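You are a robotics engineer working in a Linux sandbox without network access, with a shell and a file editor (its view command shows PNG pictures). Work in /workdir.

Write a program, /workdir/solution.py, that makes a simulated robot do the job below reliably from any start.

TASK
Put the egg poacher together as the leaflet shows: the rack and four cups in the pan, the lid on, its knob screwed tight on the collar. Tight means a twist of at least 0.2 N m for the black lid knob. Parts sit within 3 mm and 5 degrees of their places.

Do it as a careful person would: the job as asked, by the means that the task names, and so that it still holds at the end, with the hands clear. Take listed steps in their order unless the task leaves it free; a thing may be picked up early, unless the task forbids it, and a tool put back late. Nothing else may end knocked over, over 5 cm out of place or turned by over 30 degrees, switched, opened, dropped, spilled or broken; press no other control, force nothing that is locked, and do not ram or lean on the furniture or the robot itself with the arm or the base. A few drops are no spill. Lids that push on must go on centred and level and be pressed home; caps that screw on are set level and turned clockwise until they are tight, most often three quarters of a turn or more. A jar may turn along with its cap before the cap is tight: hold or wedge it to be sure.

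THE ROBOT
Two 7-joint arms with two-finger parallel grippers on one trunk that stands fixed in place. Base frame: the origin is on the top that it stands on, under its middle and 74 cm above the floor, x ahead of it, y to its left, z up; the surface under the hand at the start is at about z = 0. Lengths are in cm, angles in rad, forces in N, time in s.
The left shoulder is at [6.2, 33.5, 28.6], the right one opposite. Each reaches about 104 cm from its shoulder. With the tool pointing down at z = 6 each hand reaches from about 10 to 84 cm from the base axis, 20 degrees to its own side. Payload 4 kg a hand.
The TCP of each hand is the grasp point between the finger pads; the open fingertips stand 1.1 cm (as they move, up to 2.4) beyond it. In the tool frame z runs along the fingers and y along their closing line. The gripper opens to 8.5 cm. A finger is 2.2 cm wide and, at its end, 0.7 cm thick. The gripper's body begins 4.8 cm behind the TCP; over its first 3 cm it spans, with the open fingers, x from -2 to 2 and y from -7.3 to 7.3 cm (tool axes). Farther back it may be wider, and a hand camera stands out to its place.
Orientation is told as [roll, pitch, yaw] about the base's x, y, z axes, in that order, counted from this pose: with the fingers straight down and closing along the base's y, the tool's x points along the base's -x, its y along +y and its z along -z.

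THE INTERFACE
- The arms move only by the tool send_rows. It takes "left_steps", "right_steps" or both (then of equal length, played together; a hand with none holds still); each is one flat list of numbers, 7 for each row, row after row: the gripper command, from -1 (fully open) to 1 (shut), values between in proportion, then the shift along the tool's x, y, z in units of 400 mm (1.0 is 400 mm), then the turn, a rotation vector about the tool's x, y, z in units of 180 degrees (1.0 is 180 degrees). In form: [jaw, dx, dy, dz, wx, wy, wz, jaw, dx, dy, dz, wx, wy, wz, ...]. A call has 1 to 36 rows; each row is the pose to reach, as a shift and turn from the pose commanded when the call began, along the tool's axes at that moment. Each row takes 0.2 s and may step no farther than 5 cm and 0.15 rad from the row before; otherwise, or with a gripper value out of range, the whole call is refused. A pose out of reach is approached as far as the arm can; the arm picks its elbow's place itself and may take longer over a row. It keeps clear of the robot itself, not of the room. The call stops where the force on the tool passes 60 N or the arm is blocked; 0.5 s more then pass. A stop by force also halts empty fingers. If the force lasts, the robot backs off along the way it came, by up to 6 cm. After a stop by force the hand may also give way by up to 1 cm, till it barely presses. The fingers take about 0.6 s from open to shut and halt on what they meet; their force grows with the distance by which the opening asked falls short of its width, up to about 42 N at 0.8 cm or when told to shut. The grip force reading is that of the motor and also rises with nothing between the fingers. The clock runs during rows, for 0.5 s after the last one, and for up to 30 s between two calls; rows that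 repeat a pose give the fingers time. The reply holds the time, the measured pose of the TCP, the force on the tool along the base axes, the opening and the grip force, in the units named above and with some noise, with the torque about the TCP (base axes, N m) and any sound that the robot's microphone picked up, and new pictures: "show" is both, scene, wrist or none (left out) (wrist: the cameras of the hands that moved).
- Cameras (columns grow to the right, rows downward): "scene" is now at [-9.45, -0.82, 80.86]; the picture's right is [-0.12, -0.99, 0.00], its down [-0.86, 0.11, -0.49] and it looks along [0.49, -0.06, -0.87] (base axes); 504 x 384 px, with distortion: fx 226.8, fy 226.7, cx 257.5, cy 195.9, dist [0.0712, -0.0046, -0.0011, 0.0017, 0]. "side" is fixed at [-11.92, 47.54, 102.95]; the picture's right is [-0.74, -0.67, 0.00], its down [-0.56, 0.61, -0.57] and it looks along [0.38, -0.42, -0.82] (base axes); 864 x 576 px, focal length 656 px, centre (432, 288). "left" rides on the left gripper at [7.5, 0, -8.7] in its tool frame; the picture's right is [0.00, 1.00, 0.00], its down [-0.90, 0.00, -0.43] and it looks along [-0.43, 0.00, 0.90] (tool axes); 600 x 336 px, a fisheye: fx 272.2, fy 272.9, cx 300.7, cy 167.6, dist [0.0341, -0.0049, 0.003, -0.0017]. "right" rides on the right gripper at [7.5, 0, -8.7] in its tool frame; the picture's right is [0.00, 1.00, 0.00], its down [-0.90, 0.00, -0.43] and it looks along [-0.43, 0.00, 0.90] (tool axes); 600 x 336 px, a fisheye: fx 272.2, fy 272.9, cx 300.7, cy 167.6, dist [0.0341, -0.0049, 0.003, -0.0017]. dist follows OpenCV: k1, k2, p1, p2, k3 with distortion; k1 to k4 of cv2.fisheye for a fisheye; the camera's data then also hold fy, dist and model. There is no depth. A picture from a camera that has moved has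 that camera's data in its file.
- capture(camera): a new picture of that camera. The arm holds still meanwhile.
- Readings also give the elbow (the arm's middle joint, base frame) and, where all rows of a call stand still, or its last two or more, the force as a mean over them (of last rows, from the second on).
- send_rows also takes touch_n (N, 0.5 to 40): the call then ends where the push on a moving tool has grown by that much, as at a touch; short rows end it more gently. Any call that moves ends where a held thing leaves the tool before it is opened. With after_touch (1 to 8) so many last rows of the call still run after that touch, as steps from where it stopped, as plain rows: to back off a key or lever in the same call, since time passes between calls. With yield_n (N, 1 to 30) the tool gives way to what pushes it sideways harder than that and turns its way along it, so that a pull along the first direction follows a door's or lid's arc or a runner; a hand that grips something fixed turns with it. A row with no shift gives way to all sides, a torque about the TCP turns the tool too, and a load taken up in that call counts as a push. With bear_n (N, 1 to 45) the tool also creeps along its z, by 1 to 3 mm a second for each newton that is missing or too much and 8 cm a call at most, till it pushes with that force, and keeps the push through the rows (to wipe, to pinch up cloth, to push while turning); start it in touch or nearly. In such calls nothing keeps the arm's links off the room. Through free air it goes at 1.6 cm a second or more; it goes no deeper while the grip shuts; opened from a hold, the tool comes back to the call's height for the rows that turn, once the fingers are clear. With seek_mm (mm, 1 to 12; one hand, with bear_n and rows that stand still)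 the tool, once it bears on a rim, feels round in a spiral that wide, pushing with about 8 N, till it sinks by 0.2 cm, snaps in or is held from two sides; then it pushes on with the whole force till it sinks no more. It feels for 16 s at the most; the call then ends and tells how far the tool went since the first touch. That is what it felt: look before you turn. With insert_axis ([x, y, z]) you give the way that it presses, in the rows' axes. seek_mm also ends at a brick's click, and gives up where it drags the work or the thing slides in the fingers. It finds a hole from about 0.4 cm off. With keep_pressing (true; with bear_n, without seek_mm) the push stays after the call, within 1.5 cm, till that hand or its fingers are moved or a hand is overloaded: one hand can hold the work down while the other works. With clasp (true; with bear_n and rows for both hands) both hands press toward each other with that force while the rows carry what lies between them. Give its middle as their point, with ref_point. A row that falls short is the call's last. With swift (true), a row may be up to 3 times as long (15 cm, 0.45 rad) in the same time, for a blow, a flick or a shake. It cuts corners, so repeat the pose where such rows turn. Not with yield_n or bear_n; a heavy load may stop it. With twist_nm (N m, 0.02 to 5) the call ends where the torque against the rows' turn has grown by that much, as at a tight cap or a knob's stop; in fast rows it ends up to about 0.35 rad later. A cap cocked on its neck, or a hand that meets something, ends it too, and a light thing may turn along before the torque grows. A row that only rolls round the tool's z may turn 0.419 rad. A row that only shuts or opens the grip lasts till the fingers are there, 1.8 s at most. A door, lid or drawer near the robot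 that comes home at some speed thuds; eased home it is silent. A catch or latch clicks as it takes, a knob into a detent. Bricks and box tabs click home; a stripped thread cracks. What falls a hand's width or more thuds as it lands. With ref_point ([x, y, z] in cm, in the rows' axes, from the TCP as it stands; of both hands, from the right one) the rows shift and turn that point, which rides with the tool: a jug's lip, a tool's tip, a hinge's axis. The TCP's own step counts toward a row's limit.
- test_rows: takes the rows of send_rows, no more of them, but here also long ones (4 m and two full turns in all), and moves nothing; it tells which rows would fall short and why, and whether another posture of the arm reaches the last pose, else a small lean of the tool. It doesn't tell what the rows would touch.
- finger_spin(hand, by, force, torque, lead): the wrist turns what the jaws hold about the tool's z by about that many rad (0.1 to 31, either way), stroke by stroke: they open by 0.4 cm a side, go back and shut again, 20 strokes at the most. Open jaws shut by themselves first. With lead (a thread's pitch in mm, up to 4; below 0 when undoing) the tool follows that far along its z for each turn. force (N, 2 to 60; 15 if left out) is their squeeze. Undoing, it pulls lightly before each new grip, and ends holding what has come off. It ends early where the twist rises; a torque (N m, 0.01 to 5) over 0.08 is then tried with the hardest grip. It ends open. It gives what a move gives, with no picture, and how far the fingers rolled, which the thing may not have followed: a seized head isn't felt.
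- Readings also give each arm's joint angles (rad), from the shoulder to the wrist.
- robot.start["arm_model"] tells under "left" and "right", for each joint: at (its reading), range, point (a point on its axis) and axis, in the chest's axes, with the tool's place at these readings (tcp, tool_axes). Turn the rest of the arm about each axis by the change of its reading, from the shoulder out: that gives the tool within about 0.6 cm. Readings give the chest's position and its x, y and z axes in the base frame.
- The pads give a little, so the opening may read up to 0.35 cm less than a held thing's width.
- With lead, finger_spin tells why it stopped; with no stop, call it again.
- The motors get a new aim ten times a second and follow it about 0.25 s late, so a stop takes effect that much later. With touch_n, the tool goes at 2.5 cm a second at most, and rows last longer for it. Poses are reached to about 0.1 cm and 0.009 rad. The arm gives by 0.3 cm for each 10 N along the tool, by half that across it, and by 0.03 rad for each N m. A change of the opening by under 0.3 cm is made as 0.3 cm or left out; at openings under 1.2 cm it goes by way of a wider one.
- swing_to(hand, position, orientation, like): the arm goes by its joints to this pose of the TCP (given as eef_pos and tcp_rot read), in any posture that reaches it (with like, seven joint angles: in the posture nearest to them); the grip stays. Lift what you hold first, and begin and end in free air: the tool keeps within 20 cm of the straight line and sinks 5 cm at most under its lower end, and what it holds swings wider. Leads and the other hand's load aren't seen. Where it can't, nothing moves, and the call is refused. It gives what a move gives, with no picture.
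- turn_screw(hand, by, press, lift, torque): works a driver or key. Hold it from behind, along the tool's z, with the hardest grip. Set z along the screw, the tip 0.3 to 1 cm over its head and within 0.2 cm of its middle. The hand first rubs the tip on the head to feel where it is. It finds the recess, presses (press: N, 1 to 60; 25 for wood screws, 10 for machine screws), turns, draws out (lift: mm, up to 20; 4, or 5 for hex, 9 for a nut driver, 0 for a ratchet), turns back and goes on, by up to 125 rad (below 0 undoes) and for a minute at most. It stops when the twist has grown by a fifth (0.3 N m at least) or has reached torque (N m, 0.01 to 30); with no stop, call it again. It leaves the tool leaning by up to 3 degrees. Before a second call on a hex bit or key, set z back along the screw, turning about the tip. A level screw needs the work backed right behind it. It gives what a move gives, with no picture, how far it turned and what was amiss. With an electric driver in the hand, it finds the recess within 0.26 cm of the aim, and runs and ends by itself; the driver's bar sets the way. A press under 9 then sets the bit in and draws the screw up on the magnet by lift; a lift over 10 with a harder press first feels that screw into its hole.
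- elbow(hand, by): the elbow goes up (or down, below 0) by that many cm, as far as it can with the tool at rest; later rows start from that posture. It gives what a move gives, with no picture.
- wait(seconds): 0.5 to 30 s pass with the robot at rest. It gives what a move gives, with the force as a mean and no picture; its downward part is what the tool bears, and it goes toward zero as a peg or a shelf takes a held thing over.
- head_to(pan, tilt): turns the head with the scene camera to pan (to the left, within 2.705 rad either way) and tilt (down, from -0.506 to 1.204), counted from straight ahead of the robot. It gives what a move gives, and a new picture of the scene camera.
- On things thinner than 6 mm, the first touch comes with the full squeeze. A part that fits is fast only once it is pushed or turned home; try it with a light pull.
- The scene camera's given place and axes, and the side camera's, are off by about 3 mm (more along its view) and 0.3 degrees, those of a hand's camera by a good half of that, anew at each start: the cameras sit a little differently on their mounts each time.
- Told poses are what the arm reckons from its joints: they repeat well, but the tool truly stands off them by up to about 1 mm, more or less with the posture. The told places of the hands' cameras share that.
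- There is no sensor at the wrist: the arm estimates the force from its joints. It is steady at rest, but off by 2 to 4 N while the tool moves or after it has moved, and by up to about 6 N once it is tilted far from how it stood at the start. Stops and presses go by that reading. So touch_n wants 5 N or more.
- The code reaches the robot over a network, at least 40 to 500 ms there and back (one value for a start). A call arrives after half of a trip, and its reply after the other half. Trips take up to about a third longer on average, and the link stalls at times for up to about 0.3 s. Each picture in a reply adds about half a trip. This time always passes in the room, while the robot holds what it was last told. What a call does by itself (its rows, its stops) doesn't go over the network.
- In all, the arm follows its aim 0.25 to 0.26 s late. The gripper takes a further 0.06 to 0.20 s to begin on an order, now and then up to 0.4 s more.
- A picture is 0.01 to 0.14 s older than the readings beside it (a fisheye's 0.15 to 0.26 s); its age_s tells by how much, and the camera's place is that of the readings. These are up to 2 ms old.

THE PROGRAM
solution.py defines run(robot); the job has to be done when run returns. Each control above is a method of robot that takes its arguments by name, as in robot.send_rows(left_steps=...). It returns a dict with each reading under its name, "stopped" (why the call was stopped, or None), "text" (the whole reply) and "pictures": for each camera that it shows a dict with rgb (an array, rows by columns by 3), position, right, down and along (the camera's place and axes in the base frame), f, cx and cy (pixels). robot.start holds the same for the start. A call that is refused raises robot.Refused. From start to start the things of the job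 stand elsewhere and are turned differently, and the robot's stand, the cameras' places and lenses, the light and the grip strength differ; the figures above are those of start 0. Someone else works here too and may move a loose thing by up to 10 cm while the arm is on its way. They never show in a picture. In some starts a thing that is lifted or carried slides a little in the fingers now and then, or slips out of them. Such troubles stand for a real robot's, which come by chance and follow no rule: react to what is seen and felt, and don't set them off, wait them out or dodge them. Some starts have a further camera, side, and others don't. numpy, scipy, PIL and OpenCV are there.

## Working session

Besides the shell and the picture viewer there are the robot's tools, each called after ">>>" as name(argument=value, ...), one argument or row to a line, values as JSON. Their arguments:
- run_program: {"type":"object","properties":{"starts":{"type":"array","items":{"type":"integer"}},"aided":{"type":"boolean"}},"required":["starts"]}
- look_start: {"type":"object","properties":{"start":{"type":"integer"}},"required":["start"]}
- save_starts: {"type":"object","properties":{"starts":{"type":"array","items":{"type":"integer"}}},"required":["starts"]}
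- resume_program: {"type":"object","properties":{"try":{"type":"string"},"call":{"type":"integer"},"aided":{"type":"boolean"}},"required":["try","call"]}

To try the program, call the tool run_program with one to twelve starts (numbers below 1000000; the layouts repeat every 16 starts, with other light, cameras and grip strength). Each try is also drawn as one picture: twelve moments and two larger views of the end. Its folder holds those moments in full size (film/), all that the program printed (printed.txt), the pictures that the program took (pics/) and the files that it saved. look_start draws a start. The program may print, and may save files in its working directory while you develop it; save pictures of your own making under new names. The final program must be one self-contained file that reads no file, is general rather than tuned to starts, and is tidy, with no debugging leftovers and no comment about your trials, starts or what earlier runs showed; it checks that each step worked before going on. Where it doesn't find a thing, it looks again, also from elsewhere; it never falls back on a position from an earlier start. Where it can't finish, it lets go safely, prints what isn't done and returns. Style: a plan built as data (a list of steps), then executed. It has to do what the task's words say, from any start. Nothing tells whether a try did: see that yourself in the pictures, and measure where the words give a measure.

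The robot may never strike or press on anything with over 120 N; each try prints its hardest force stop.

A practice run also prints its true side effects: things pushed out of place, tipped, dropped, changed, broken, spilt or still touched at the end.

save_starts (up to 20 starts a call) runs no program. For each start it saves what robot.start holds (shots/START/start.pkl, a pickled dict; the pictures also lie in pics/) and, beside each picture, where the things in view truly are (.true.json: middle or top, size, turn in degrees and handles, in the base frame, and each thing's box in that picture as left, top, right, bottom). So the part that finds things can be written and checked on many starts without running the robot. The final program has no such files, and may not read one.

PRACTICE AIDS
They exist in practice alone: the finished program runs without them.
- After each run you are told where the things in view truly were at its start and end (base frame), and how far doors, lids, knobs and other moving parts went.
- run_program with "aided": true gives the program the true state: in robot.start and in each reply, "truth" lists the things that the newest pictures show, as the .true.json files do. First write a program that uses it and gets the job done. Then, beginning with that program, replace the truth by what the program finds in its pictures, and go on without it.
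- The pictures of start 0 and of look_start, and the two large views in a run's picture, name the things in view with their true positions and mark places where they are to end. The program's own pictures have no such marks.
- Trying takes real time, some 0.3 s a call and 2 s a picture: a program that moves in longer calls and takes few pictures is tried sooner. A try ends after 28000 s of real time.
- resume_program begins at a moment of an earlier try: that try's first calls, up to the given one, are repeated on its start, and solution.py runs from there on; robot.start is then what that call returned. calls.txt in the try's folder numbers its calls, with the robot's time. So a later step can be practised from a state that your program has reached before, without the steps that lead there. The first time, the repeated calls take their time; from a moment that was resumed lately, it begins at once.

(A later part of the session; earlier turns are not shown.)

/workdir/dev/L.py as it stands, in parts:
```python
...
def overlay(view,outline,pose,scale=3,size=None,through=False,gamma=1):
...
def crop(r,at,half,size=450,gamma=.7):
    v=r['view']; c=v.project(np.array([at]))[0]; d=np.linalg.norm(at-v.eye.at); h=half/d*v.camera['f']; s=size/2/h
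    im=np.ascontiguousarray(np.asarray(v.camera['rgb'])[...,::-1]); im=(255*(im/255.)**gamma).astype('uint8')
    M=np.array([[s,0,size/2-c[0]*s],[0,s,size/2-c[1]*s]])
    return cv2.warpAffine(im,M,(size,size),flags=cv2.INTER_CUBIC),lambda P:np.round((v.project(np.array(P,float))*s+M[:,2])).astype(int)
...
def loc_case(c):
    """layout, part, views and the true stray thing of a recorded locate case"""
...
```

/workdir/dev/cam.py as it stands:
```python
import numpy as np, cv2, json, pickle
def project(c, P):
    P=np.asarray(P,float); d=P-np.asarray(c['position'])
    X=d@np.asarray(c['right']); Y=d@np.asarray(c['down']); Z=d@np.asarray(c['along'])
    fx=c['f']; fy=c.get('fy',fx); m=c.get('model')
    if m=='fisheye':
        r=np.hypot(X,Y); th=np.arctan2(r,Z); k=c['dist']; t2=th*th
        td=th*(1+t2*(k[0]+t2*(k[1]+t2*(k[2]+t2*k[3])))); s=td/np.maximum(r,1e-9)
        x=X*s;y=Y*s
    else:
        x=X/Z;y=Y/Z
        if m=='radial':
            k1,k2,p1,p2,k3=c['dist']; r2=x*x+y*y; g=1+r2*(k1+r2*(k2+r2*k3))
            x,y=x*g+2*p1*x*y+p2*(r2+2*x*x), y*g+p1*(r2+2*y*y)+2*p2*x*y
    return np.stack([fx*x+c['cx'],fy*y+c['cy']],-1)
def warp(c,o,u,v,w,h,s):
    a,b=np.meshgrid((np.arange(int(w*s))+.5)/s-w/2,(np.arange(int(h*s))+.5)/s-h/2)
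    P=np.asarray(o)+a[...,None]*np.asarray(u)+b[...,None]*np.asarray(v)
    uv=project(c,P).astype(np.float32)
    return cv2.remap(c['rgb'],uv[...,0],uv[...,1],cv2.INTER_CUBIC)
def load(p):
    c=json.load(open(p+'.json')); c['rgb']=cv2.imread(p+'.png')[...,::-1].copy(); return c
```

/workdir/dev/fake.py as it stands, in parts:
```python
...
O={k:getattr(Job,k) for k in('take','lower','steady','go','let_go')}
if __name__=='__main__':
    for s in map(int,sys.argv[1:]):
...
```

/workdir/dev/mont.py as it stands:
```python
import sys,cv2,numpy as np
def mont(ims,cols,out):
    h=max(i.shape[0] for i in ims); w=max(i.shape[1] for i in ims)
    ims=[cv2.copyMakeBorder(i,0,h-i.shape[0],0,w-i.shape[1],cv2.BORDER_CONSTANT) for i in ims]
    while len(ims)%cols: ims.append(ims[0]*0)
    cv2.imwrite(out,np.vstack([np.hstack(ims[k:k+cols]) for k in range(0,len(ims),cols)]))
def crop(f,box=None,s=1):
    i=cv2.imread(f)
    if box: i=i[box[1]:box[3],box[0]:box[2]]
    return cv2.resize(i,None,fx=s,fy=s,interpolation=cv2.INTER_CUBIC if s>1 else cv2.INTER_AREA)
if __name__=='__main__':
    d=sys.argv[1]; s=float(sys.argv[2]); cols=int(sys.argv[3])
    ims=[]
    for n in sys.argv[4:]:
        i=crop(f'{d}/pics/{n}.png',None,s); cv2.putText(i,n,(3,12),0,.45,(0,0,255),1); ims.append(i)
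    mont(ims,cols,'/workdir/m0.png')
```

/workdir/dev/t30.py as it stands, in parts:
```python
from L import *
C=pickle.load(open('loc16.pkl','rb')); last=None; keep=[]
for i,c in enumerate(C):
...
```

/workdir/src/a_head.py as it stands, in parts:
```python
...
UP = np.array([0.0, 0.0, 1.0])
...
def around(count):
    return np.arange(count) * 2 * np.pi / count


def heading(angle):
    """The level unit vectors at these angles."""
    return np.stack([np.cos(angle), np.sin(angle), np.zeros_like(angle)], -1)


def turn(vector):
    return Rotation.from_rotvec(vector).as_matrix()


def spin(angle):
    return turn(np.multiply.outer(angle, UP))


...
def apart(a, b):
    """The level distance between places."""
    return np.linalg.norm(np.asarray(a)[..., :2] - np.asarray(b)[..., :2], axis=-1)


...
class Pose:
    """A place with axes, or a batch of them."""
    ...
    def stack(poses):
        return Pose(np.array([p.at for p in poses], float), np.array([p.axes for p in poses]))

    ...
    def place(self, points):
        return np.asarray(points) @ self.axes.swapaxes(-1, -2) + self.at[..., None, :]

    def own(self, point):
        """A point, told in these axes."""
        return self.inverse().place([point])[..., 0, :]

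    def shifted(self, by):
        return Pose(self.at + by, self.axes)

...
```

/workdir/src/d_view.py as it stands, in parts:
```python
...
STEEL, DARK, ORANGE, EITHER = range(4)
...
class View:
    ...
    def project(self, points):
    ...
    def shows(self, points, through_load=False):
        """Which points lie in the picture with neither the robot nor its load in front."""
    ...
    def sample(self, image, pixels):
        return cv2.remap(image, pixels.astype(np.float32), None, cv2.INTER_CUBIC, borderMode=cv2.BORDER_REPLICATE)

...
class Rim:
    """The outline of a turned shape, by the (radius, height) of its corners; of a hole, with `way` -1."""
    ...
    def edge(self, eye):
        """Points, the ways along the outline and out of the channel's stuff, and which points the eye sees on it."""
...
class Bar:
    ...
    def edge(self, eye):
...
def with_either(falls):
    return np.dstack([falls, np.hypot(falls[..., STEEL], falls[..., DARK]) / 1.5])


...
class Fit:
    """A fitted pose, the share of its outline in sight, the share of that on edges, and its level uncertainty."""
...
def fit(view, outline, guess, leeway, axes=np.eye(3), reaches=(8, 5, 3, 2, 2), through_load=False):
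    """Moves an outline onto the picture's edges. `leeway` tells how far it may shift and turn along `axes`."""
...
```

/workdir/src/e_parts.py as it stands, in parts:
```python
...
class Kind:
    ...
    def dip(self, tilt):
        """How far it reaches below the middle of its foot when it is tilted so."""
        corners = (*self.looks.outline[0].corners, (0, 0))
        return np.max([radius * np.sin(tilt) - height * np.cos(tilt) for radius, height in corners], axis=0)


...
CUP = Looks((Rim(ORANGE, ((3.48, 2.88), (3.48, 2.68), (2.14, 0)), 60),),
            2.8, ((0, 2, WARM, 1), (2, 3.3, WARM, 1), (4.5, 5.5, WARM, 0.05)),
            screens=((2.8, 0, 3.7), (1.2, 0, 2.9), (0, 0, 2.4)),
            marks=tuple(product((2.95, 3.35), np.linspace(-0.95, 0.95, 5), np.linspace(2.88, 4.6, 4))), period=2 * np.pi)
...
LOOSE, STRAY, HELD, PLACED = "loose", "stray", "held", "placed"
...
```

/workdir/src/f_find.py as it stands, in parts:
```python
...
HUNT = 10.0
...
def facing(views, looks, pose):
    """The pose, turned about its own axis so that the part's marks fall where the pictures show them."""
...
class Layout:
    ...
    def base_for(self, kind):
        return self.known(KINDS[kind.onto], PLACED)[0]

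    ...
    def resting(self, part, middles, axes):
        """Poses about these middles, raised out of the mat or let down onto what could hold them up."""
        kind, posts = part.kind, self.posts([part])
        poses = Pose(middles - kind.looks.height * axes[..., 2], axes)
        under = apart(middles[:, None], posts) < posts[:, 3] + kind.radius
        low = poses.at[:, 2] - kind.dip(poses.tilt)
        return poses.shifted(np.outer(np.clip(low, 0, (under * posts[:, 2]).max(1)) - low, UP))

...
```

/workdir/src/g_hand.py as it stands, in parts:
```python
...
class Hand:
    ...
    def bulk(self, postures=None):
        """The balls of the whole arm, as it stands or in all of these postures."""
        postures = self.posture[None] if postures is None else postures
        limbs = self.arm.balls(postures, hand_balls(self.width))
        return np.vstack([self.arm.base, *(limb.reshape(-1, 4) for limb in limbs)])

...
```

View /workdir/m0.png

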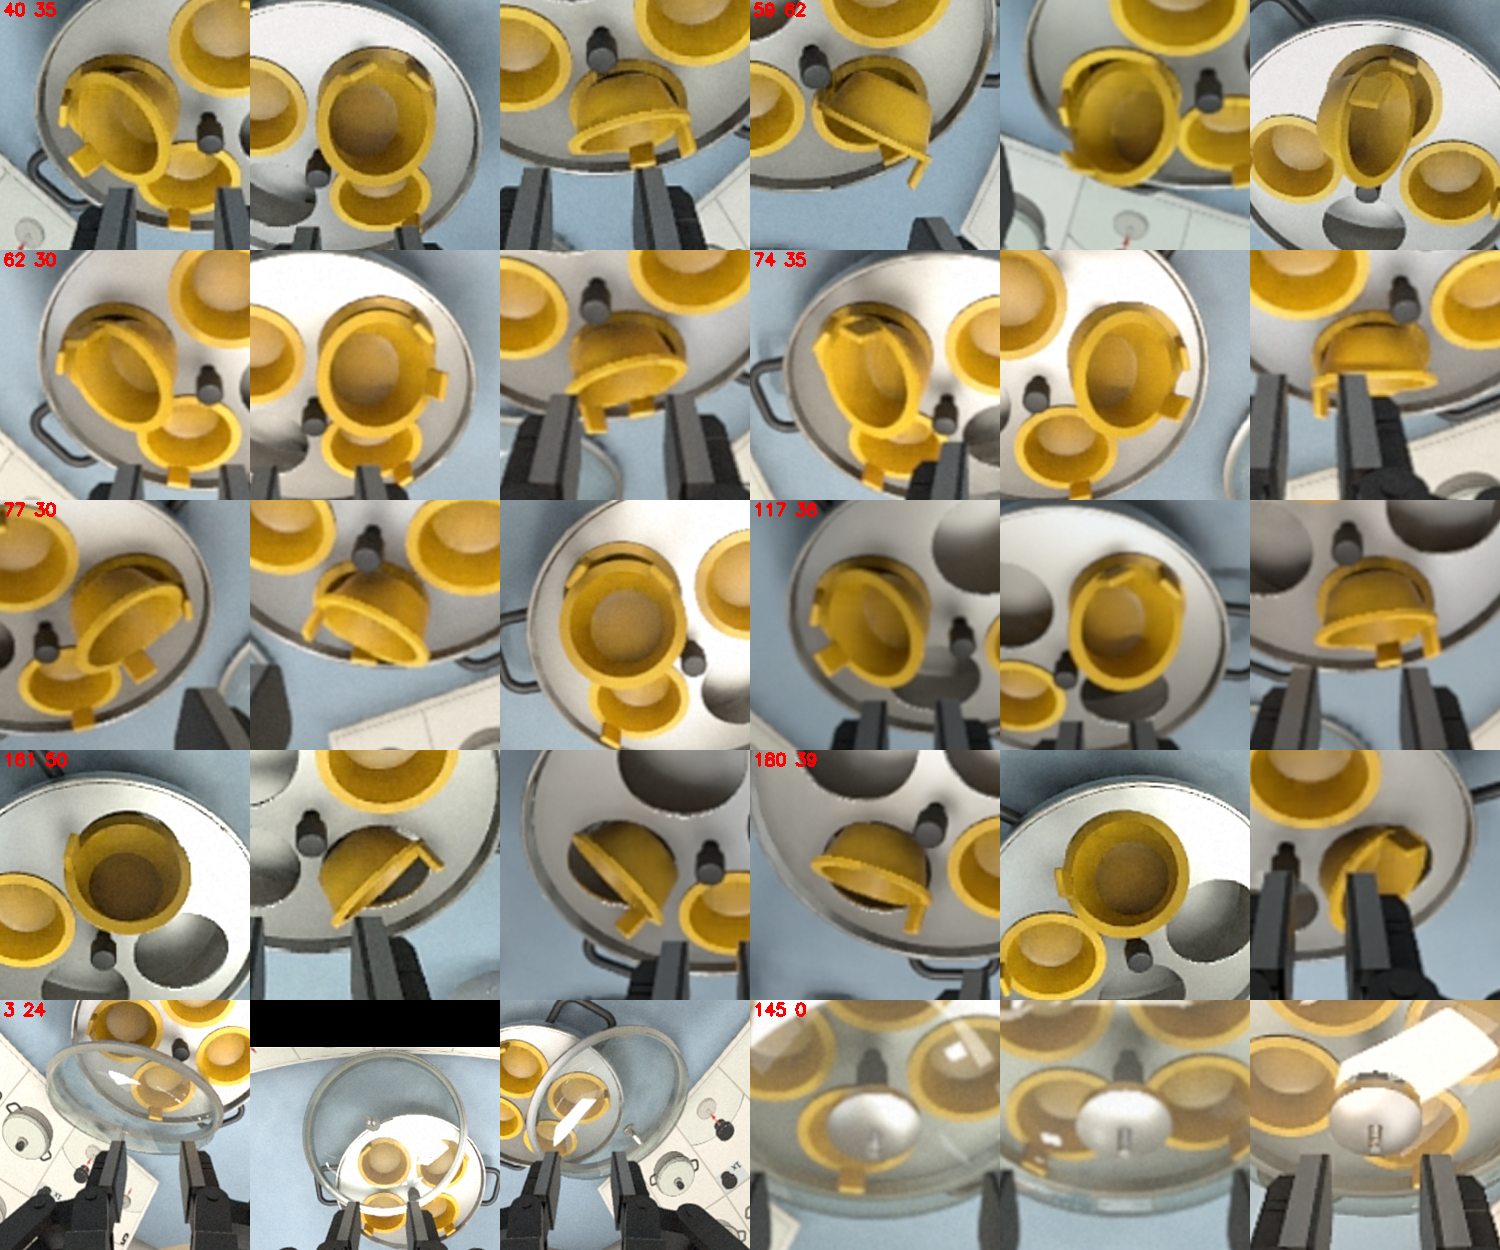

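```bash
cd /workdir/dev && cat > t32.py <<'EOF'
from L import *
import L,copy,os
P=dict(k=.75,soft=.4,n=16,keep=600,fin=.15,fsoft=.1)
for a in os.environ.get('P','').split():
    k,v=a.split('='); P[k]=float(v)
def cover(view,parts):
    image=np.zeros(view.size,np.float32)
    for part in parts:
        points=part.pose.place(part.kind.looks.outline[0].edge(part.pose.own(view.eye.at))[0])
        if view.shows(points).any():
            hull=cv2.convexHull(view.project(points).round().astype(np.int32))
            image+=cv2.fillConvexPoly(np.zeros_like(image),hull,1.0)
    return cv2.GaussianBlur(image,(0,0),1)
def contrast(views,covers,looks,poses,blur,soft):
    total=0
    for view,cov in zip(views,covers):
        hits,count=0,0
        for rim in looks.outline:
            points,_,out,outmost=replace(rim,count=rim.count//3).edge(poses.own(view.eye.at))
            inside,outside=(view.sample(cov,view.project(poses.place(points+way*blur*out))) for way in(-1,1))
            fall=inside-outside
            weight=1-P['k']*np.clip(fall[...,3]*P.get('g',1),0,1)
            fall=with_either(fall[...,:3])[...,rim.channel]
            hits,count=hits+(outmost*weight*fall/(np.abs(fall)+soft)).sum(1),count+outmost.sum(1)
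        total=total+hits/count
    return total/len(views)
def locate(self,part,place,views):
    kind,random,count=part.kind,np.random.default_rng(int(P.get('seed',0))),4000
    steepest=np.pi if kind.topples else .7
    others=[o for o in self.parts if o.state in(LOOSE,PLACED)]
    covers=[np.dstack([v.channels,cover(v,others)]) for v in views]
    def rated(middles,axes,blur):
        poses=self.resting(part,middles,axes)
        middles=poses.at+kind.looks.height*axes[...,2]
        possible=poses.tilt<=steepest
        return middles,axes,possible*(contrast(views,covers,kind.looks,poses,blur,P['soft'])-.01*poses.tilt)
    def scattered():
        tilt=np.arccos(random.uniform(np.cos(steepest),1,count))*(random.random(count)>.25)
        axes=turn(tilt[:,None]*heading(random.uniform(0,7,count)))@spin(random.uniform(0,7,count))
        return place*[1,1,0]+random.uniform([-HUNT,-HUNT,0],[HUNT,HUNT,11],(count,3)),axes
    middles,axes,merit=map(np.concatenate,zip(*(rated(*scattered(),.7) for _ in range(int(P['n'])))))
    for blur in np.geomspace(.7,.07,18):
        keep=np.argsort(-merit)[:round(P['keep']*blur**1.5)]
        size=np.tile([0,.25,.5,.5,1,1,1,1.5,2,3],len(keep))[:,None]*blur/2
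        shift,twist=random.normal(0,size,(2,len(size),3))
        middles,axes,merit=rated(np.repeat(middles[keep],10,0)+shift,turn(twist/kind.radius)@np.repeat(axes[keep],10,0),blur)
        best=10*np.arange(len(keep))+merit.reshape(-1,10).argmax(1)
        middles,axes,merit=middles[best],axes[best],merit[best]
    best=self.resting(part,middles,axes)[[merit.argmax()]]
    s=contrast(views,covers,kind.looks,best,P['fin'],P['fsoft'])[0]
    pose=facing(views,kind.looks,best[0])
    return Fit(pose,shown=s,doubt=merit.max(),support=np.mean([fit(view,kind.looks.outline,pose,[.02]*3+[0]*3,reaches=(2,)).support for view in views]))
if __name__=='__main__':
  C=pickle.load(open('loc16.pkl','rb'))
  for i in map(int,sys.argv[1:]):
    lay,part,views,t=loc_case(C[i]); t0=time.time()
    f=locate(lay,part,C[i]['place'],views); mid=f.pose.place([part.kind.top/2*UP])[0]
    d=np.linalg.norm(mid-t['centre']) if t else 99
    print(i,part.kind.name,'OK  ' if d<.5 and abs(np.degrees(f.pose.tilt)-t['tilt'])<7 else 'BAD ' if t and apart(t['centre'],C[i]['place'])<11 else 'none','merit %.2f s %.2f sup %.2f d %.2f tilt %.0f/%s yaw %.0f/%s'%(f.doubt,f.shown,f.support,d,np.degrees(f.pose.tilt),t and t['tilt'],np.degrees(f.pose.yaw),t and t['yaw']),'%.0fs'%(time.time()-t0),flush=True)
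EOF
export OMP_NUM_THREADS=1 OPENBLAS_NUM_THREADS=1; (python3 t32.py 40 59 62 63 74 77 117 161 180 90 > o0 &  python3 t32.py 3 5 145 6 24 82 85 97 33 86 > o1; wait); cat o0 o1
```

```text
40 cup OK   merit 0.32 s 0.63 sup 0.58 d 0.34 tilt 39/35 yaw 28/28.0 9s
59 cup BAD  merit 0.46 s 0.67 sup 0.82 d 7.74 tilt 3/62 yaw -134/-13.0 7s
62 cup BAD  merit 0.37 s 0.45 sup 0.80 d 7.71 tilt 3/30 yaw 46/-104.0 7s
63 cup BAD  merit 0.36 s 0.51 sup 0.64 d 7.84 tilt 3/34 yaw 43/-104.0 7s
74 cup BAD  merit 0.41 s 0.60 sup 0.66 d 7.60 tilt 5/35 yaw -134/-103.0 7s
77 cup BAD  merit 0.42 s 0.62 sup 0.81 d 7.21 tilt 1/30 yaw 51/-137.0 7s
117 cup BAD  merit 0.38 s 0.63 sup 0.79 d 10.76 tilt 177/36 yaw -79/22.0 7s
161 cup BAD  merit 0.43 s 0.55 sup 0.79 d 7.50 tilt 1/50 yaw -47/-40.0 7s
180 cup OK   merit 0.33 s 0.64 sup 0.80 d 0.16 tilt 41/39 yaw -31/-39.0 7s
90 cup BAD  merit 0.36 s 0.68 sup 0.57 d 0.31 tilt 30/45 yaw 55/75.0 8s
3 lid BAD  merit 0.12 s 0.23 sup 0.26 d 12.22 tilt 4/24 yaw -84/-61.0 6s
5 lid none merit 0.13 s 0.26 sup 0.26 d 9.52 tilt 6/23 yaw 160/-58.0 6s
145 collar BAD  merit 0.26 s 0.61 sup 0.48 d 4.69 tilt 19/0 yaw -55/-33.0 2s
6 lid none merit 0.05 s 0.10 sup 0.11 d 31.38 tilt 31/23 yaw 87/-58.0 7s
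24 rack OK   merit 0.38 s 0.75 sup 0.88 d 0.11 tilt 1/0 yaw 91/-90.0 7s
82 rack OK   merit 0.40 s 0.75 sup 0.90 d 0.04 tilt 0/0 yaw 136/-135.0 6s
85 collar BAD  merit 0.29 s 0.65 sup 0.48 d 7.44 tilt 32/5 yaw 119/83.0 2s
97 collar OK   merit 0.48 s 0.79 sup 0.86 d 0.08 tilt 4/5 yaw -99/-51.0 2s
33 knob OK   merit 0.45 s 0.80 sup 0.96 d 0.14 tilt 3/5 yaw -28/76.0 6s
86 knob OK   merit 0.47 s 0.79 sup 0.93 d 0.04 tilt 4/5 yaw -33/131.0 5s
```

```bash
cd /workdir/dev && cat > t33.py <<'EOF'
from t32 import *
C=pickle.load(open('loc16.pkl','rb'))
def true_pose(c):
    lay,part,views,t=loc_case(c); kind=part.kind; rng=np.random.default_rng(0)
    covers=[np.dstack([v.channels,0*cover(v,[])]) for v in views]
    axes=turn(np.radians(t['tilt'])*heading(around(72))); mid=np.tile(t['centre'],(72,1))*1.
    best=None
    for blur in (.3,.3,.2,.2,.15,.15,.1,.1):
        poses=Pose(mid-kind.top/2*axes[...,2],axes)
        m=contrast(views,covers,kind.looks,poses,blur,.4)-(np.linalg.norm(mid-t['centre'],axis=1)>.5)-(np.abs(np.degrees(poses.tilt)-t['tilt'])>5)
        k=np.argsort(-m)[:10]; best=poses[k[0]]
        s=np.tile(np.r_[0,np.ones(49)],10)[:,None]*blur/3
        mid=np.repeat(mid[k],50,0)+rng.normal(0,s,(500,3)); axes=turn(rng.normal(0,s,(500,3))/kind.radius)@np.repeat(axes[k],50,0)
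    return best
if __name__=='__main__':
  ims=[]
  for i in map(int,sys.argv[1:]):
    lay,part,views,t=loc_case(C[i]); p=true_pose(C[i]); covers=[np.dstack([v.channels,0*cover(v,[])]) for v in views]
    print(i,part.kind.name,p.at,'%.0f'%np.degrees(p.tilt),[round(float(contrast(views,covers,part.kind.looks,Pose.stack([p]),b,.4)[0]),2) for b in (1,.7,.5,.35,.2,.1,.07)])
    ims.append(np.hstack([overlay(v,part.kind.looks.outline,p,size=400,gamma=.8) for v in views]))
  cv2.imwrite('/workdir/m0.png',np.vstack(ims[:3]))
EOF
python3 t33.py 3 85 145 62 117 161 90
```

```text
3 lid [ 46.83 -11.31   4.31] 25 [0.03, 0.09, 0.13, 0.17, 0.21, 0.18, 0.15]
85 collar [38.21  5.96  9.1 ] 4 [0.41, 0.41, 0.5, 0.61, 0.63, 0.55, 0.49]
145 collar [38.38 -7.61  9.26] 1 [0.41, 0.42, 0.48, 0.48, 0.47, 0.4, 0.34]
62 cup [ 40.79 -19.65   4.96] 33 [0.55, 0.59, 0.58, 0.53, 0.48, 0.37, 0.32]
117 cup [33.01 -3.01  4.91] 37 [0.69, 0.68, 0.62, 0.58, 0.53, 0.44, 0.39]
161 cup [ 27.69 -17.53   4.3 ] 51 [0.44, 0.54, 0.59, 0.57, 0.54, 0.45, 0.39]
90 cup [42.65 11.38  5.31] 48 [0.64, 0.64, 0.6, 0.56, 0.55, 0.46, 0.4]
```

View /workdir/m0.png

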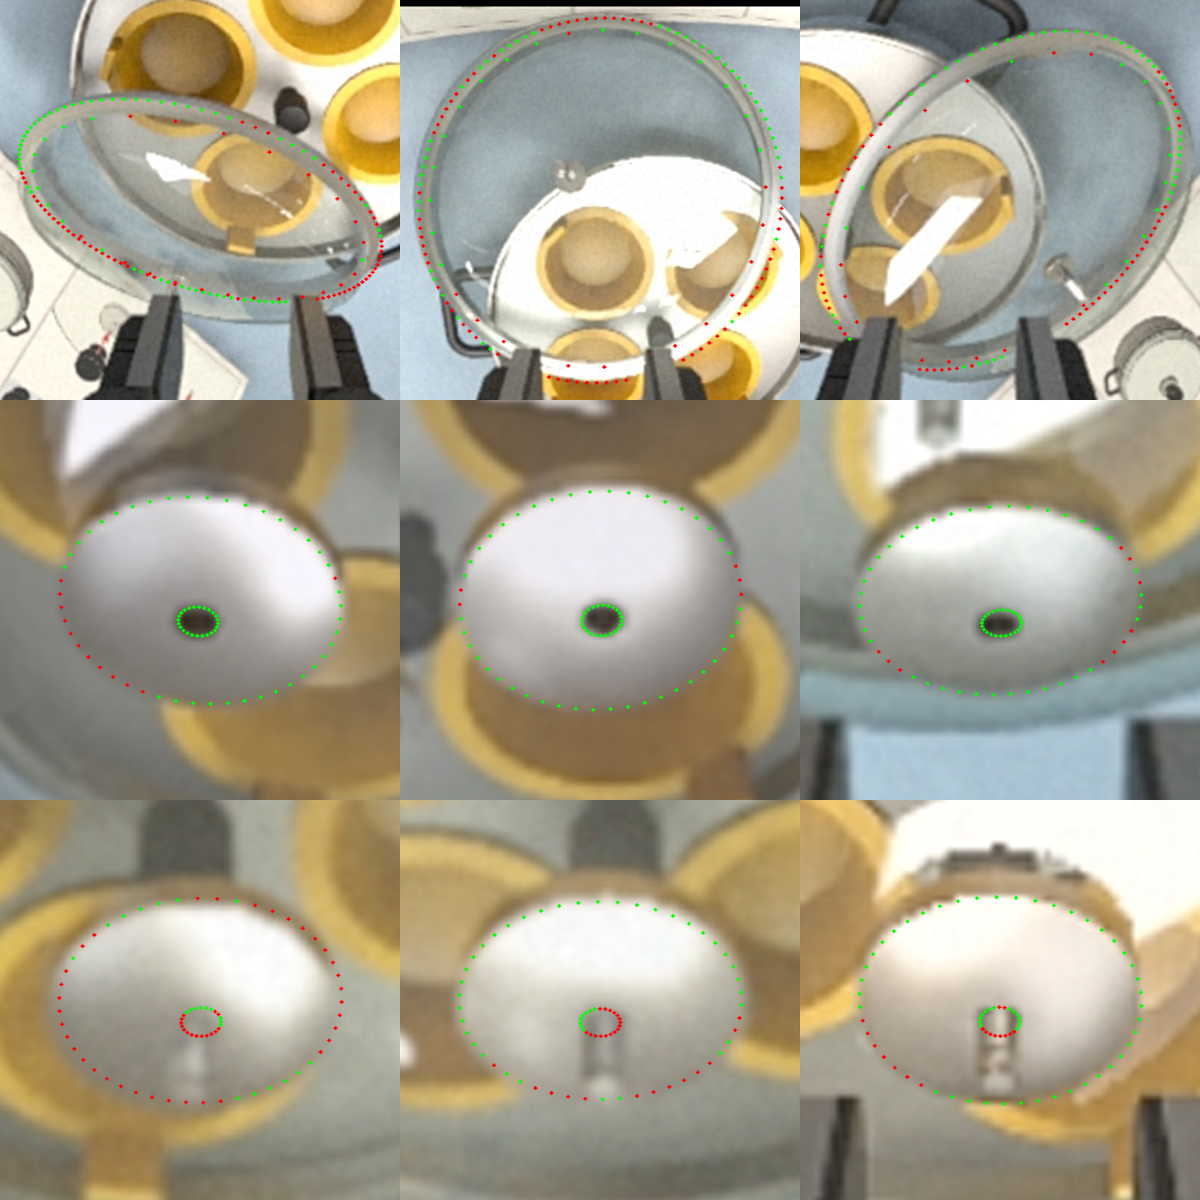

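```bash
cd /workdir/dev && cat > t32.py <<'EOF'
from L import *
import L,copy,os
P=dict(k=.75,soft=.4,n=16,keep=600,fin=.15,fsoft=.1,band=2.5,neg=1,b0=.7,inmax=9,flat=.25,dens=3)
for a in os.environ.get('P','').split():
    k,v=a.split('='); P[k]=float(v)
def cover(view,parts):
    image=np.ones(view.size,np.uint8)
    for part in parts:
        points=part.pose.place(part.kind.looks.outline[0].edge(part.pose.own(view.eye.at))[0])
        if view.shows(points).any():
            cv2.polylines(image,[cv2.convexHull(view.project(points).round().astype(np.int32))],True,0)
    return cv2.distanceTransform(image,cv2.DIST_L2,3)
def contrast(views,covers,looks,poses,blur,soft):
    total=0
    for view,cov in zip(views,covers):
        hits,count=0,0
        for rim in looks.outline:
            points,_,out,outmost=replace(rim,count=rim.count//int(P['dens'])).edge(poses.own(view.eye.at))
            inside,outside=(view.project(poses.place(points+way*out)) for way in(-min(blur,P['inmax']),blur))
            fall=with_either(view.sample(view.channels,inside)-view.sample(view.channels,outside))[...,rim.channel]
            known=view.sample(cov,(inside+outside)/2)<np.linalg.norm(inside-outside,axis=-1)/2+P['band']
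            m=fall/(np.abs(fall)+soft); m=np.where(m<0,m*P['neg'],m)
            hits,count=hits+(outmost*(1-P['k']*known)*m).sum(1),count+outmost.sum(1)
        total=total+hits/count
    return total/len(views)
def resting(self,part,middles,axes):
    kind,posts=part.kind,self.posts([part])
    poses=Pose(middles-kind.looks.height*axes[...,2],axes)
    under=apart(middles[:,None],posts)<posts[:,3]+kind.radius
    low=poses.at[:,2]-kind.dip(poses.tilt)
    base=self.base_for(kind)
    floor=(apart(middles,base.pose.at)<base.kind.radius-kind.radius)*(base.pose.at[2]+min(kind.seats[0].at[2],base.kind.bulk[0][1])-.5)
    return poses.shifted(np.outer(np.clip(low,floor,(under*posts[:,2]).max(1))-low,UP))
def locate(self,part,place,views):
    kind,random,count=part.kind,np.random.default_rng(int(P.get('seed',0))),4000
    steepest=np.pi if kind.topples else P.get('steep',.7)
    others=[o for o in self.parts if o.state in(LOOSE,PLACED) and (not P.get('alike') or abs(o.kind.radius/kind.radius-1)<.2)]
    covers=[cover(v,others) for v in views]
    def rated(middles,axes,blur):
        poses=resting(self,part,middles,axes)
        middles=poses.at+kind.looks.height*axes[...,2]
        possible=poses.tilt<=steepest
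        return middles,axes,possible*(contrast(views,covers,kind.looks,poses,blur,P['soft'])-.01*poses.tilt)
    def scattered():
        tilt=np.arccos(random.uniform(np.cos(steepest),1,count))*(random.random(count)>P['flat'])
        axes=turn(tilt[:,None]*heading(random.uniform(0,7,count)))@spin(random.uniform(0,7,count))
        return place*[1,1,0]+random.uniform([-HUNT,-HUNT,0],[HUNT,HUNT,12],(count,3)),axes
    middles,axes,merit=map(np.concatenate,zip(*(rated(*scattered(),P['b0']) for _ in range(int(P['n'])))))
    for blur in np.geomspace(P['b0'],P.get('b1',.07),int(P.get('lv',18))):
        keep=np.argsort(-merit)[:round(P['keep']*(blur/P['b0']*.7)**1.5)]
        size=np.tile([0,.25,.5,.5,1,1,1,1.5,2,3],len(keep))[:,None]*blur/2
        shift,twist=random.normal(0,size,(2,len(size),3))
        middles,axes,merit=rated(np.repeat(middles[keep],10,0)+shift,turn(twist/kind.radius)@np.repeat(axes[keep],10,0),blur)
        best=10*np.arange(len(keep))+merit.reshape(-1,10).argmax(1)
        middles,axes,merit=middles[best],axes[best],merit[best]
    best=resting(self,part,middles,axes)[[merit.argmax()]]
    s=contrast(views,covers,kind.looks,best,P['fin'],P['fsoft'])[0]
    pose=facing(views,kind.looks,best[0])
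    return Fit(pose,shown=s,doubt=merit.max(),support=np.mean([fit(view,kind.looks.outline,pose,[.02]*3+[0]*3,reaches=(2,)).support for view in views]))
if __name__=='__main__':
  C=pickle.load(open('loc16.pkl','rb'))
  for i in map(int,sys.argv[1:]):
    lay,part,views,t=loc_case(C[i]); t0=time.time()
    f=locate(lay,part,C[i]['place'],views); mid=f.pose.place([part.kind.top/2*UP])[0]
    d=np.linalg.norm(mid-t['centre']) if t else 99
    print(i,part.kind.name,'OK  ' if d<.5 and abs(np.degrees(f.pose.tilt)-t['tilt'])<7 else 'BAD ' if t and apart(t['centre'],C[i]['place'])<11 else 'none','merit %.2f s %.2f sup %.2f d %.2f tilt %.0f/%s yaw %.0f/%s'%(f.doubt,f.shown,f.support,d,np.degrees(f.pose.tilt),t and t['tilt'],np.degrees(f.pose.yaw),t and t['yaw']),'%.0fs'%(time.time()-t0),flush=True)
EOF
cat > ev.sh <<'EOF'
export OMP_NUM_THREADS=1 OPENBLAS_NUM_THREADS=1 P="$1"; T=${T:-t32.py}
python3 $T ${A:-40 59 62 63 74 77 117 161 180 90} > o0 &  python3 $T ${B:-3 4 7 145 24 82 85 97 33 86} > o1; wait; echo "# $1"; cat o0 o1
EOF
sh ev.sh ""; sh ev.sh "alike=1 neg=.3 inmax=.45"
```

```text
# 
40 cup BAD  merit 0.25 s 0.47 sup 0.56 d 0.80 tilt 30/35 yaw 122/28.0 9s
59 cup BAD  merit 0.26 s 0.32 sup 0.81 d 7.80 tilt 4/62 yaw -128/-13.0 7s
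62 cup BAD  merit 0.28 s 0.54 sup 0.53 d 0.81 tilt 29/30 yaw -94/-104.0 7s
63 cup BAD  merit 0.22 s 0.43 sup 0.55 d 0.86 tilt 34/34 yaw -50/-104.0 7s
74 cup BAD  merit 0.25 s 0.51 sup 0.56 d 0.89 tilt 33/35 yaw 107/-103.0 8s
77 cup BAD  merit 0.30 s 0.44 sup 0.71 d 8.03 tilt 1/30 yaw -131/-137.0 7s
117 cup OK   merit 0.32 s 0.55 sup 0.63 d 0.25 tilt 38/36 yaw 20/22.0 7s
161 cup OK   merit 0.37 s 0.69 sup 0.80 d 0.18 tilt 51/50 yaw -40/-40.0 7s
180 cup OK   merit 0.34 s 0.62 sup 0.82 d 0.20 tilt 40/39 yaw -36/-39.0 7s
90 cup BAD  merit 0.30 s 0.53 sup 0.61 d 0.35 tilt 28/45 yaw 53/75.0 7s
3 lid BAD  merit 0.10 s 0.23 sup 0.23 d 1.63 tilt 2/24 yaw -84/-61.0 6s
4 lid BAD  merit 0.11 s 0.16 sup 0.63 d 10.35 tilt 1/24 yaw 49/-61.0 6s
7 lid none merit 0.10 s 0.17 sup 0.62 d 12.02 tilt 1/23 yaw 75/-58.0 5s
145 collar OK   merit 0.26 s 0.48 sup 0.61 d 0.11 tilt 3/0 yaw 162/-33.0 2s
24 rack OK   merit 0.37 s 0.71 sup 0.92 d 0.10 tilt 0/0 yaw 90/-90.0 7s
82 rack OK   merit 0.39 s 0.73 sup 0.93 d 0.04 tilt 0/0 yaw -44/-135.0 7s
85 collar BAD  merit 0.24 s 0.46 sup 0.48 d 2.37 tilt 16/5 yaw -15/83.0 3s
97 collar OK   merit 0.40 s 0.60 sup 0.88 d 0.12 tilt 4/5 yaw 63/-51.0 3s
33 knob OK   merit 0.38 s 0.59 sup 0.88 d 0.20 tilt 9/5 yaw 8/76.0 6s
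86 knob OK   merit 0.36 s 0.53 sup 0.98 d 0.06 tilt 5/5 yaw -163/131.0 6s
# alike=1 neg=.3 inmax=.45
40 cup OK   merit 0.29 s 0.49 sup 0.69 d 0.20 tilt 33/35 yaw 25/28.0 8s
59 cup OK   merit 0.28 s 0.56 sup 0.59 d 0.20 tilt 59/62 yaw -33/-13.0 7s
62 cup BAD  merit 0.31 s 0.64 sup 0.54 d 0.80 tilt 30/30 yaw -173/-104.0 7s
63 cup BAD  merit 0.27 s 0.57 sup 0.54 d 0.72 tilt 30/34 yaw -46/-104.0 7s
74 cup BAD  merit 0.27 s 0.56 sup 0.56 d 0.89 tilt 37/35 yaw 163/-103.0 8s
77 cup BAD  merit 0.29 s 0.57 sup 0.51 d 0.80 tilt 20/30 yaw 167/-137.0 7s
117 cup OK   merit 0.34 s 0.59 sup 0.63 d 0.23 tilt 39/36 yaw 22/22.0 7s
161 cup OK   merit 0.38 s 0.72 sup 0.80 d 0.16 tilt 51/50 yaw -41/-40.0 6s
180 cup OK   merit 0.36 s 0.66 sup 0.83 d 0.20 tilt 40/39 yaw -38/-39.0 6s
90 cup BAD  merit 0.32 s 0.59 sup 0.53 d 0.47 tilt 24/45 yaw 72/75.0 6s
3 lid BAD  merit 0.16 s 0.40 sup 0.45 d 0.98 tilt 27/24 yaw 81/-61.0 6s
4 lid BAD  merit 0.15 s 0.31 sup 0.21 d 7.96 tilt 35/24 yaw 16/-61.0 6s
7 lid none merit 0.15 s 0.31 sup 0.19 d 11.81 tilt 9/23 yaw 123/-58.0 5s
145 collar OK   merit 0.35 s 0.70 sup 0.64 d 0.13 tilt 1/0 yaw -0/-33.0 2s
24 rack OK   merit 0.37 s 0.71 sup 0.90 d 0.08 tilt 0/0 yaw 1/-90.0 7s
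82 rack OK   merit 0.40 s 0.73 sup 0.91 d 0.01 tilt 0/0 yaw 136/-135.0 7s
85 collar OK   merit 0.49 s 0.83 sup 0.87 d 0.09 tilt 4/5 yaw -36/83.0 3s
97 collar OK   merit 0.49 s 0.83 sup 0.88 d 0.12 tilt 4/5 yaw 21/-51.0 2s
33 knob OK   merit 0.45 s 0.79 sup 0.98 d 0.17 tilt 2/5 yaw -129/76.0 6s
86 knob OK   merit 0.48 s 0.82 sup 0.95 d 0.03 tilt 7/5 yaw -46/131.0 5s
```

```bash
cd /workdir/dev && python3 - <<'EOF'
s=open('t32.py').read()
a=s.index("    for blur in np.geomspace(P['b0']"); b=s.index("    best=resting(")
s=s[:a]+'''    def climb(middles,axes,merit,blur,kept,brood):
        keep=np.argsort(-merit)[:kept]
        size=np.tile(np.linspace(0,1,brood)**1.5*P.get('step',1.5)*blur,len(keep))[:,None]
        shift,twist=random.normal(0,size,(2,len(size),3))
        middles,axes,merit=rated(np.repeat(middles[keep],brood,0)+shift,turn(twist/kind.radius)@np.repeat(axes[keep],brood,0),blur)
        best=brood*np.arange(len(keep))+merit.reshape(-1,brood).argmax(1)
        return middles[best],axes[best],merit[best]
    for blur in np.geomspace(P['b0'],P.get('b1',.2),int(P.get('lv',18))):
        r=blur/P['b0']
        middles,axes,merit=climb(middles,axes,merit,blur,round(P['keep']*r**P.get('pw',3)),round(10/r))
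    novel=contrast(views,covers,kind.looks,resting(self,part,middles,axes)[[merit.argmax()]],.2,P['fsoft'])[0]
    covers0=covers; covers=[c+99 for c in covers]
    for blur in np.geomspace(P.get('p0',.3),.08,12):
        middles,axes,merit=climb(middles,axes,merit,blur,1,200)
    covers=covers0
'''+s[b:]
s=s.replace("keep=600","keep=350").replace("neg=1,","neg=.3,alike=1,").replace("inmax=9","inmax=.45")
open('t32.py','w').write(s)
EOF
sed -i 's/B:-3 4 7 145/B:-3 5 145/' ev.sh; sh ev.sh ""; sh ev.sh "seed=1 neg=0"
```

```text
# 
40 cup BAD  merit 0.35 s 0.60 sup 0.49 d 0.87 tilt 26/35 yaw 111/28.0 8s
59 cup OK   merit 0.37 s 0.57 sup 0.64 d 0.19 tilt 62/62 yaw -43/-13.0 7s
62 cup BAD  merit 0.38 s 0.59 sup 0.58 d 0.80 tilt 33/30 yaw -98/-104.0 7s
63 cup BAD  merit 0.32 s 0.56 sup 0.56 d 0.83 tilt 26/34 yaw 151/-104.0 8s
74 cup BAD  merit 0.34 s 0.59 sup 0.54 d 0.85 tilt 37/35 yaw 153/-103.0 7s
77 cup BAD  merit 0.33 s 0.58 sup 0.52 d 0.69 tilt 18/30 yaw 166/-137.0 8s
117 cup BAD  merit 0.39 s 0.68 sup 0.42 d 0.75 tilt 28/36 yaw 95/22.0 7s
161 cup OK   merit 0.40 s 0.72 sup 0.81 d 0.18 tilt 51/50 yaw -42/-40.0 7s
180 cup OK   merit 0.37 s 0.66 sup 0.79 d 0.23 tilt 41/39 yaw -37/-39.0 7s
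90 cup BAD  merit 0.40 s 0.60 sup 0.53 d 0.33 tilt 27/45 yaw 78/75.0 7s
3 lid BAD  merit 0.18 s 0.41 sup 0.40 d 1.07 tilt 16/24 yaw -78/-61.0 6s
5 lid none merit 0.19 s 0.33 sup 0.20 d 10.92 tilt 13/23 yaw 126/-58.0 6s
145 collar OK   merit 0.37 s 0.68 sup 0.70 d 0.13 tilt 1/0 yaw -24/-33.0 3s
24 rack OK   merit 0.41 s 0.71 sup 0.89 d 0.10 tilt 0/0 yaw -179/-90.0 7s
82 rack OK   merit 0.43 s 0.74 sup 0.93 d 0.02 tilt 0/0 yaw 136/-135.0 7s
85 collar OK   merit 0.51 s 0.83 sup 0.88 d 0.09 tilt 4/5 yaw 78/83.0 3s
97 collar OK   merit 0.52 s 0.83 sup 0.86 d 0.07 tilt 4/5 yaw -1/-51.0 3s
33 knob OK   merit 0.49 s 0.77 sup 0.97 d 0.15 tilt 6/5 yaw -74/76.0 6s
86 knob OK   merit 0.52 s 0.81 sup 0.95 d 0.04 tilt 3/5 yaw 43/131.0 6s
# seed=1 neg=0
40 cup BAD  merit 0.35 s 0.59 sup 0.49 d 0.81 tilt 24/35 yaw 109/28.0 7s
59 cup BAD  merit 0.33 s 0.46 sup 0.48 d 0.47 tilt 42/62 yaw 9/-13.0 7s
62 cup BAD  merit 0.38 s 0.60 sup 0.58 d 0.93 tilt 36/30 yaw 147/-104.0 7s
63 cup BAD  merit 0.33 s 0.57 sup 0.44 d 1.05 tilt 32/34 yaw 153/-104.0 7s
74 cup BAD  merit 0.34 s 0.58 sup 0.52 d 0.84 tilt 36/35 yaw 154/-103.0 7s
77 cup BAD  merit 0.34 s 0.58 sup 0.54 d 0.75 tilt 19/30 yaw 167/-137.0 7s
117 cup BAD  merit 0.38 s 0.66 sup 0.44 d 0.68 tilt 26/36 yaw 82/22.0 6s
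161 cup OK   merit 0.42 s 0.73 sup 0.80 d 0.18 tilt 51/50 yaw -40/-40.0 7s
180 cup OK   merit 0.39 s 0.67 sup 0.80 d 0.21 tilt 40/39 yaw -39/-39.0 6s
90 cup BAD  merit 0.40 s 0.60 sup 0.55 d 0.34 tilt 28/45 yaw 74/75.0 7s
3 lid BAD  merit 0.20 s 0.45 sup 0.38 d 1.34 tilt 16/24 yaw -54/-61.0 5s
5 lid none merit 0.18 s 0.37 sup 0.32 d 4.77 tilt 10/23 yaw 168/-58.0 5s
145 collar OK   merit 0.37 s 0.70 sup 0.70 d 0.13 tilt 1/0 yaw 111/-33.0 2s
24 rack OK   merit 0.41 s 0.71 sup 0.90 d 0.09 tilt 0/0 yaw 1/-90.0 7s
82 rack OK   merit 0.44 s 0.74 sup 0.93 d 0.03 tilt 0/0 yaw -44/-135.0 6s
85 collar OK   merit 0.51 s 0.83 sup 0.88 d 0.09 tilt 4/5 yaw 102/83.0 2s
97 collar OK   merit 0.52 s 0.83 sup 0.87 d 0.08 tilt 4/5 yaw 68/-51.0 2s
33 knob OK   merit 0.49 s 0.78 sup 0.97 d 0.15 tilt 4/5 yaw 84/76.0 5s
86 knob OK   merit 0.52 s 0.81 sup 0.96 d 0.03 tilt 5/5 yaw -24/131.0 5s
```

```bash
cd /workdir/dev && python3 - <<'EOF'
s=open('t32.py').read()
s=s.replace("def cover(view,parts):","""if P.get('inner',1):
    object.__setattr__(CUP,'outline',(CUP.outline[0],Rim(DARK,((2.87,2.88),),int(P.get('ic',60)))))
def cover(view,parts):""")
s=s.replace("            inside,outside=(view.project","            if len(rim.corners)==1: outmost=outmost&(poses.own(view.eye.at)[:,2:]>rim.corners[0][1])\n            inside,outside=(view.project")
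s=s.replace("total=total+hits/count","total=total+hits/np.maximum(count,1)")
open('t32.py','w').write(s)
EOF
export A="40 59 62 63 74 77 117 161 180 90" B="35 37 60 101 102 143 157 184 188 25 0 2"; sh ev.sh ""; sh ev.sh "seed=1 ic=36"
```

```text
# 
40 cup BAD  merit 0.35 s 0.57 sup 0.46 d 0.85 tilt 143/35 yaw 38/28.0 9s
59 cup BAD  merit 0.49 s 0.53 sup 0.89 d 7.79 tilt 1/62 yaw -132/-13.0 9s
62 cup BAD  merit 0.34 s 0.53 sup 0.33 d 0.32 tilt 138/30 yaw -95/-104.0 9s
63 cup BAD  merit 0.31 s 0.55 sup 0.41 d 0.50 tilt 138/34 yaw 54/-104.0 9s
74 cup BAD  merit 0.26 s 0.44 sup 0.35 d 1.17 tilt 75/35 yaw 128/-103.0 9s
77 cup BAD  merit 0.32 s 0.60 sup 0.44 d 0.82 tilt 149/30 yaw 164/-137.0 9s
117 cup BAD  merit 0.34 s 0.55 sup 0.29 d 0.81 tilt 144/36 yaw -125/22.0 9s
161 cup OK   merit 0.31 s 0.65 sup 0.45 d 0.38 tilt 56/50 yaw -41/-40.0 8s
180 cup BAD  merit 0.34 s 0.68 sup 0.57 d 1.13 tilt 146/39 yaw -27/-39.0 8s
90 cup BAD  merit 0.30 s 0.52 sup 0.31 d 0.24 tilt 142/45 yaw -167/75.0 8s
35 cup OK   merit 0.46 s 0.77 sup 0.45 d 0.22 tilt 131/134 yaw -61/-77.0 9s
37 cup OK   merit 0.44 s 0.69 sup 0.57 d 0.15 tilt 70/70 yaw 1/-1.0 9s
60 cup BAD  merit 0.39 s 0.68 sup 0.65 d 1.06 tilt 146/38 yaw -150/156.0 10s
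101 cup BAD  merit 0.39 s 0.70 sup 0.49 d 0.99 tilt 145/36 yaw 22/1.0 9s
102 cup OK   merit 0.39 s 0.65 sup 0.69 d 0.12 tilt 58/58 yaw -97/-98.0 9s
143 cup BAD  merit 0.31 s 0.66 sup 0.25 d 1.52 tilt 128/46 yaw -1/131.0 9s
157 cup OK   merit 0.37 s 0.61 sup 0.61 d 0.09 tilt 54/54 yaw -20/-19.0 9s
184 cup OK   merit 0.32 s 0.66 sup 0.43 d 0.33 tilt 65/63 yaw -171/-168.0 9s
188 cup OK   merit 0.31 s 0.61 sup 0.35 d 0.08 tilt 91/93 yaw -53/-60.0 9s
25 cup OK   merit 0.39 s 0.68 sup 0.62 d 0.11 tilt 48/48 yaw -125/-126.0 9s
0 cup OK   merit 0.50 s 0.81 sup 0.91 d 0.04 tilt 1/0 yaw 120/118.0 8s
2 cup OK   merit 0.47 s 0.71 sup 0.93 d 0.09 tilt 8/8 yaw 27/29.0 9s
# seed=1 ic=36
40 cup BAD  merit 0.34 s 0.54 sup 0.44 d 0.75 tilt 141/35 yaw 50/28.0 8s
59 cup BAD  merit 0.50 s 0.48 sup 0.89 d 7.80 tilt 1/62 yaw -132/-13.0 8s
62 cup BAD  merit 0.34 s 0.54 sup 0.40 d 0.30 tilt 139/30 yaw -95/-104.0 9s
63 cup BAD  merit 0.31 s 0.57 sup 0.43 d 0.48 tilt 138/34 yaw 55/-104.0 9s
74 cup BAD  merit 0.27 s 0.46 sup 0.50 d 0.61 tilt 30/35 yaw -98/-103.0 9s
77 cup BAD  merit 0.32 s 0.60 sup 0.50 d 0.81 tilt 148/30 yaw 164/-137.0 9s
117 cup BAD  merit 0.32 s 0.57 sup 0.38 d 0.10 tilt 133/36 yaw 96/22.0 9s
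161 cup BAD  merit 0.32 s 0.66 sup 0.45 d 0.38 tilt 57/50 yaw -39/-40.0 9s
180 cup BAD  merit 0.35 s 0.68 sup 0.61 d 1.11 tilt 146/39 yaw -34/-39.0 9s
90 cup BAD  merit 0.38 s 0.53 sup 0.53 d 0.90 tilt 135/45 yaw 151/75.0 9s
35 cup OK   merit 0.46 s 0.76 sup 0.56 d 0.23 tilt 131/134 yaw 89/-77.0 9s
37 cup OK   merit 0.45 s 0.70 sup 0.64 d 0.15 tilt 70/70 yaw -1/-1.0 8s
60 cup OK   merit 0.41 s 0.70 sup 0.77 d 0.04 tilt 39/38 yaw 156/156.0 9s
101 cup BAD  merit 0.35 s 0.71 sup 0.48 d 0.24 tilt 47/36 yaw 8/1.0 10s
102 cup OK   merit 0.41 s 0.69 sup 0.72 d 0.15 tilt 57/58 yaw -99/-98.0 9s
143 cup BAD  merit 0.34 s 0.63 sup 0.47 d 0.27 tilt 53/46 yaw 137/131.0 10s
157 cup OK   merit 0.39 s 0.65 sup 0.65 d 0.13 tilt 54/54 yaw -21/-19.0 9s
184 cup OK   merit 0.33 s 0.67 sup 0.48 d 0.27 tilt 67/63 yaw -171/-168.0 9s
188 cup OK   merit 0.31 s 0.62 sup 0.40 d 0.13 tilt 92/93 yaw -52/-60.0 9s
25 cup OK   merit 0.41 s 0.71 sup 0.68 d 0.10 tilt 48/48 yaw -126/-126.0 9s
0 cup OK   merit 0.51 s 0.81 sup 0.90 d 0.03 tilt 1/0 yaw 120/118.0 9s
2 cup OK   merit 0.48 s 0.73 sup 0.93 d 0.09 tilt 9/8 yaw 27/29.0 8s
```

```bash
cd /workdir/dev && cat > t34.py <<'EOF'
import os; os.environ['P']='inner=0'
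from t33 import *
rows=[]
for i in map(int,sys.argv[1:]):
    lay,part,views,t=loc_case(C[i]); p=true_pose(C[i]); r=[]
    for v in views[:3]:
        im,pr=crop({'view':v},np.array(t['centre']),5,250,.8)
        g=cv2.cvtColor(im,cv2.COLOR_BGR2GRAY).astype('f4'); e=np.hypot(cv2.Sobel(g,-1,1,0,ksize=5),cv2.Sobel(g,-1,0,1,ksize=5))/3
        for rad in (2.87,3.48):
            for q in pr(p.place(rad*heading(around(30))+2.88*UP)): cv2.circle(im,tuple(q.tolist()),1,(0,0,255),-1)
        r+=[im,cv2.cvtColor(np.clip(e,0,255).astype('uint8'),8)]
    rows.append(np.hstack(r))
cv2.imwrite('/workdir/m0.png',np.vstack(rows))
EOF
python3 t34.py 62 90 117 40
```

```text
Traceback (most recent call last):
  File "/workdir/dev/t34.py", line 5, in <module>
    lay,part,views,t=loc_case(C[i]); p=true_pose(C[i]); r=[]
                                       ~~~~~~~~~^^^^^^
  File "/workdir/dev/t33.py", line 10, in true_pose
    m=contrast(views,covers,kind.looks,poses,blur,.4)-(np.linalg.norm(mid-t['centre'],axis=1)>.5)-(np.abs(np.degrees(poses.tilt)-t['tilt'])>5)
      ~~~~~~~~^^^^^^^^^^^^^^^^^^^^^^^^^^^^^^^^^^^^^^^
  File "/workdir/dev/t32.py", line 24, in contrast
    known=view.sample(cov,(inside+outside)/2)<np.linalg.norm(inside-outside,axis=-1)/2+P['band']
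          ^^^^^^^^^^^^^^^^^^^^^^^^^^^^^^^^^^^^^^^^^^^^^^^^^^^^^^^^^^^^^^^^^^^^^^^^^^^^^^^^^^^^^^
ValueError: operands could not be broadcast together with shapes (72,60,4) (72,60) 
```

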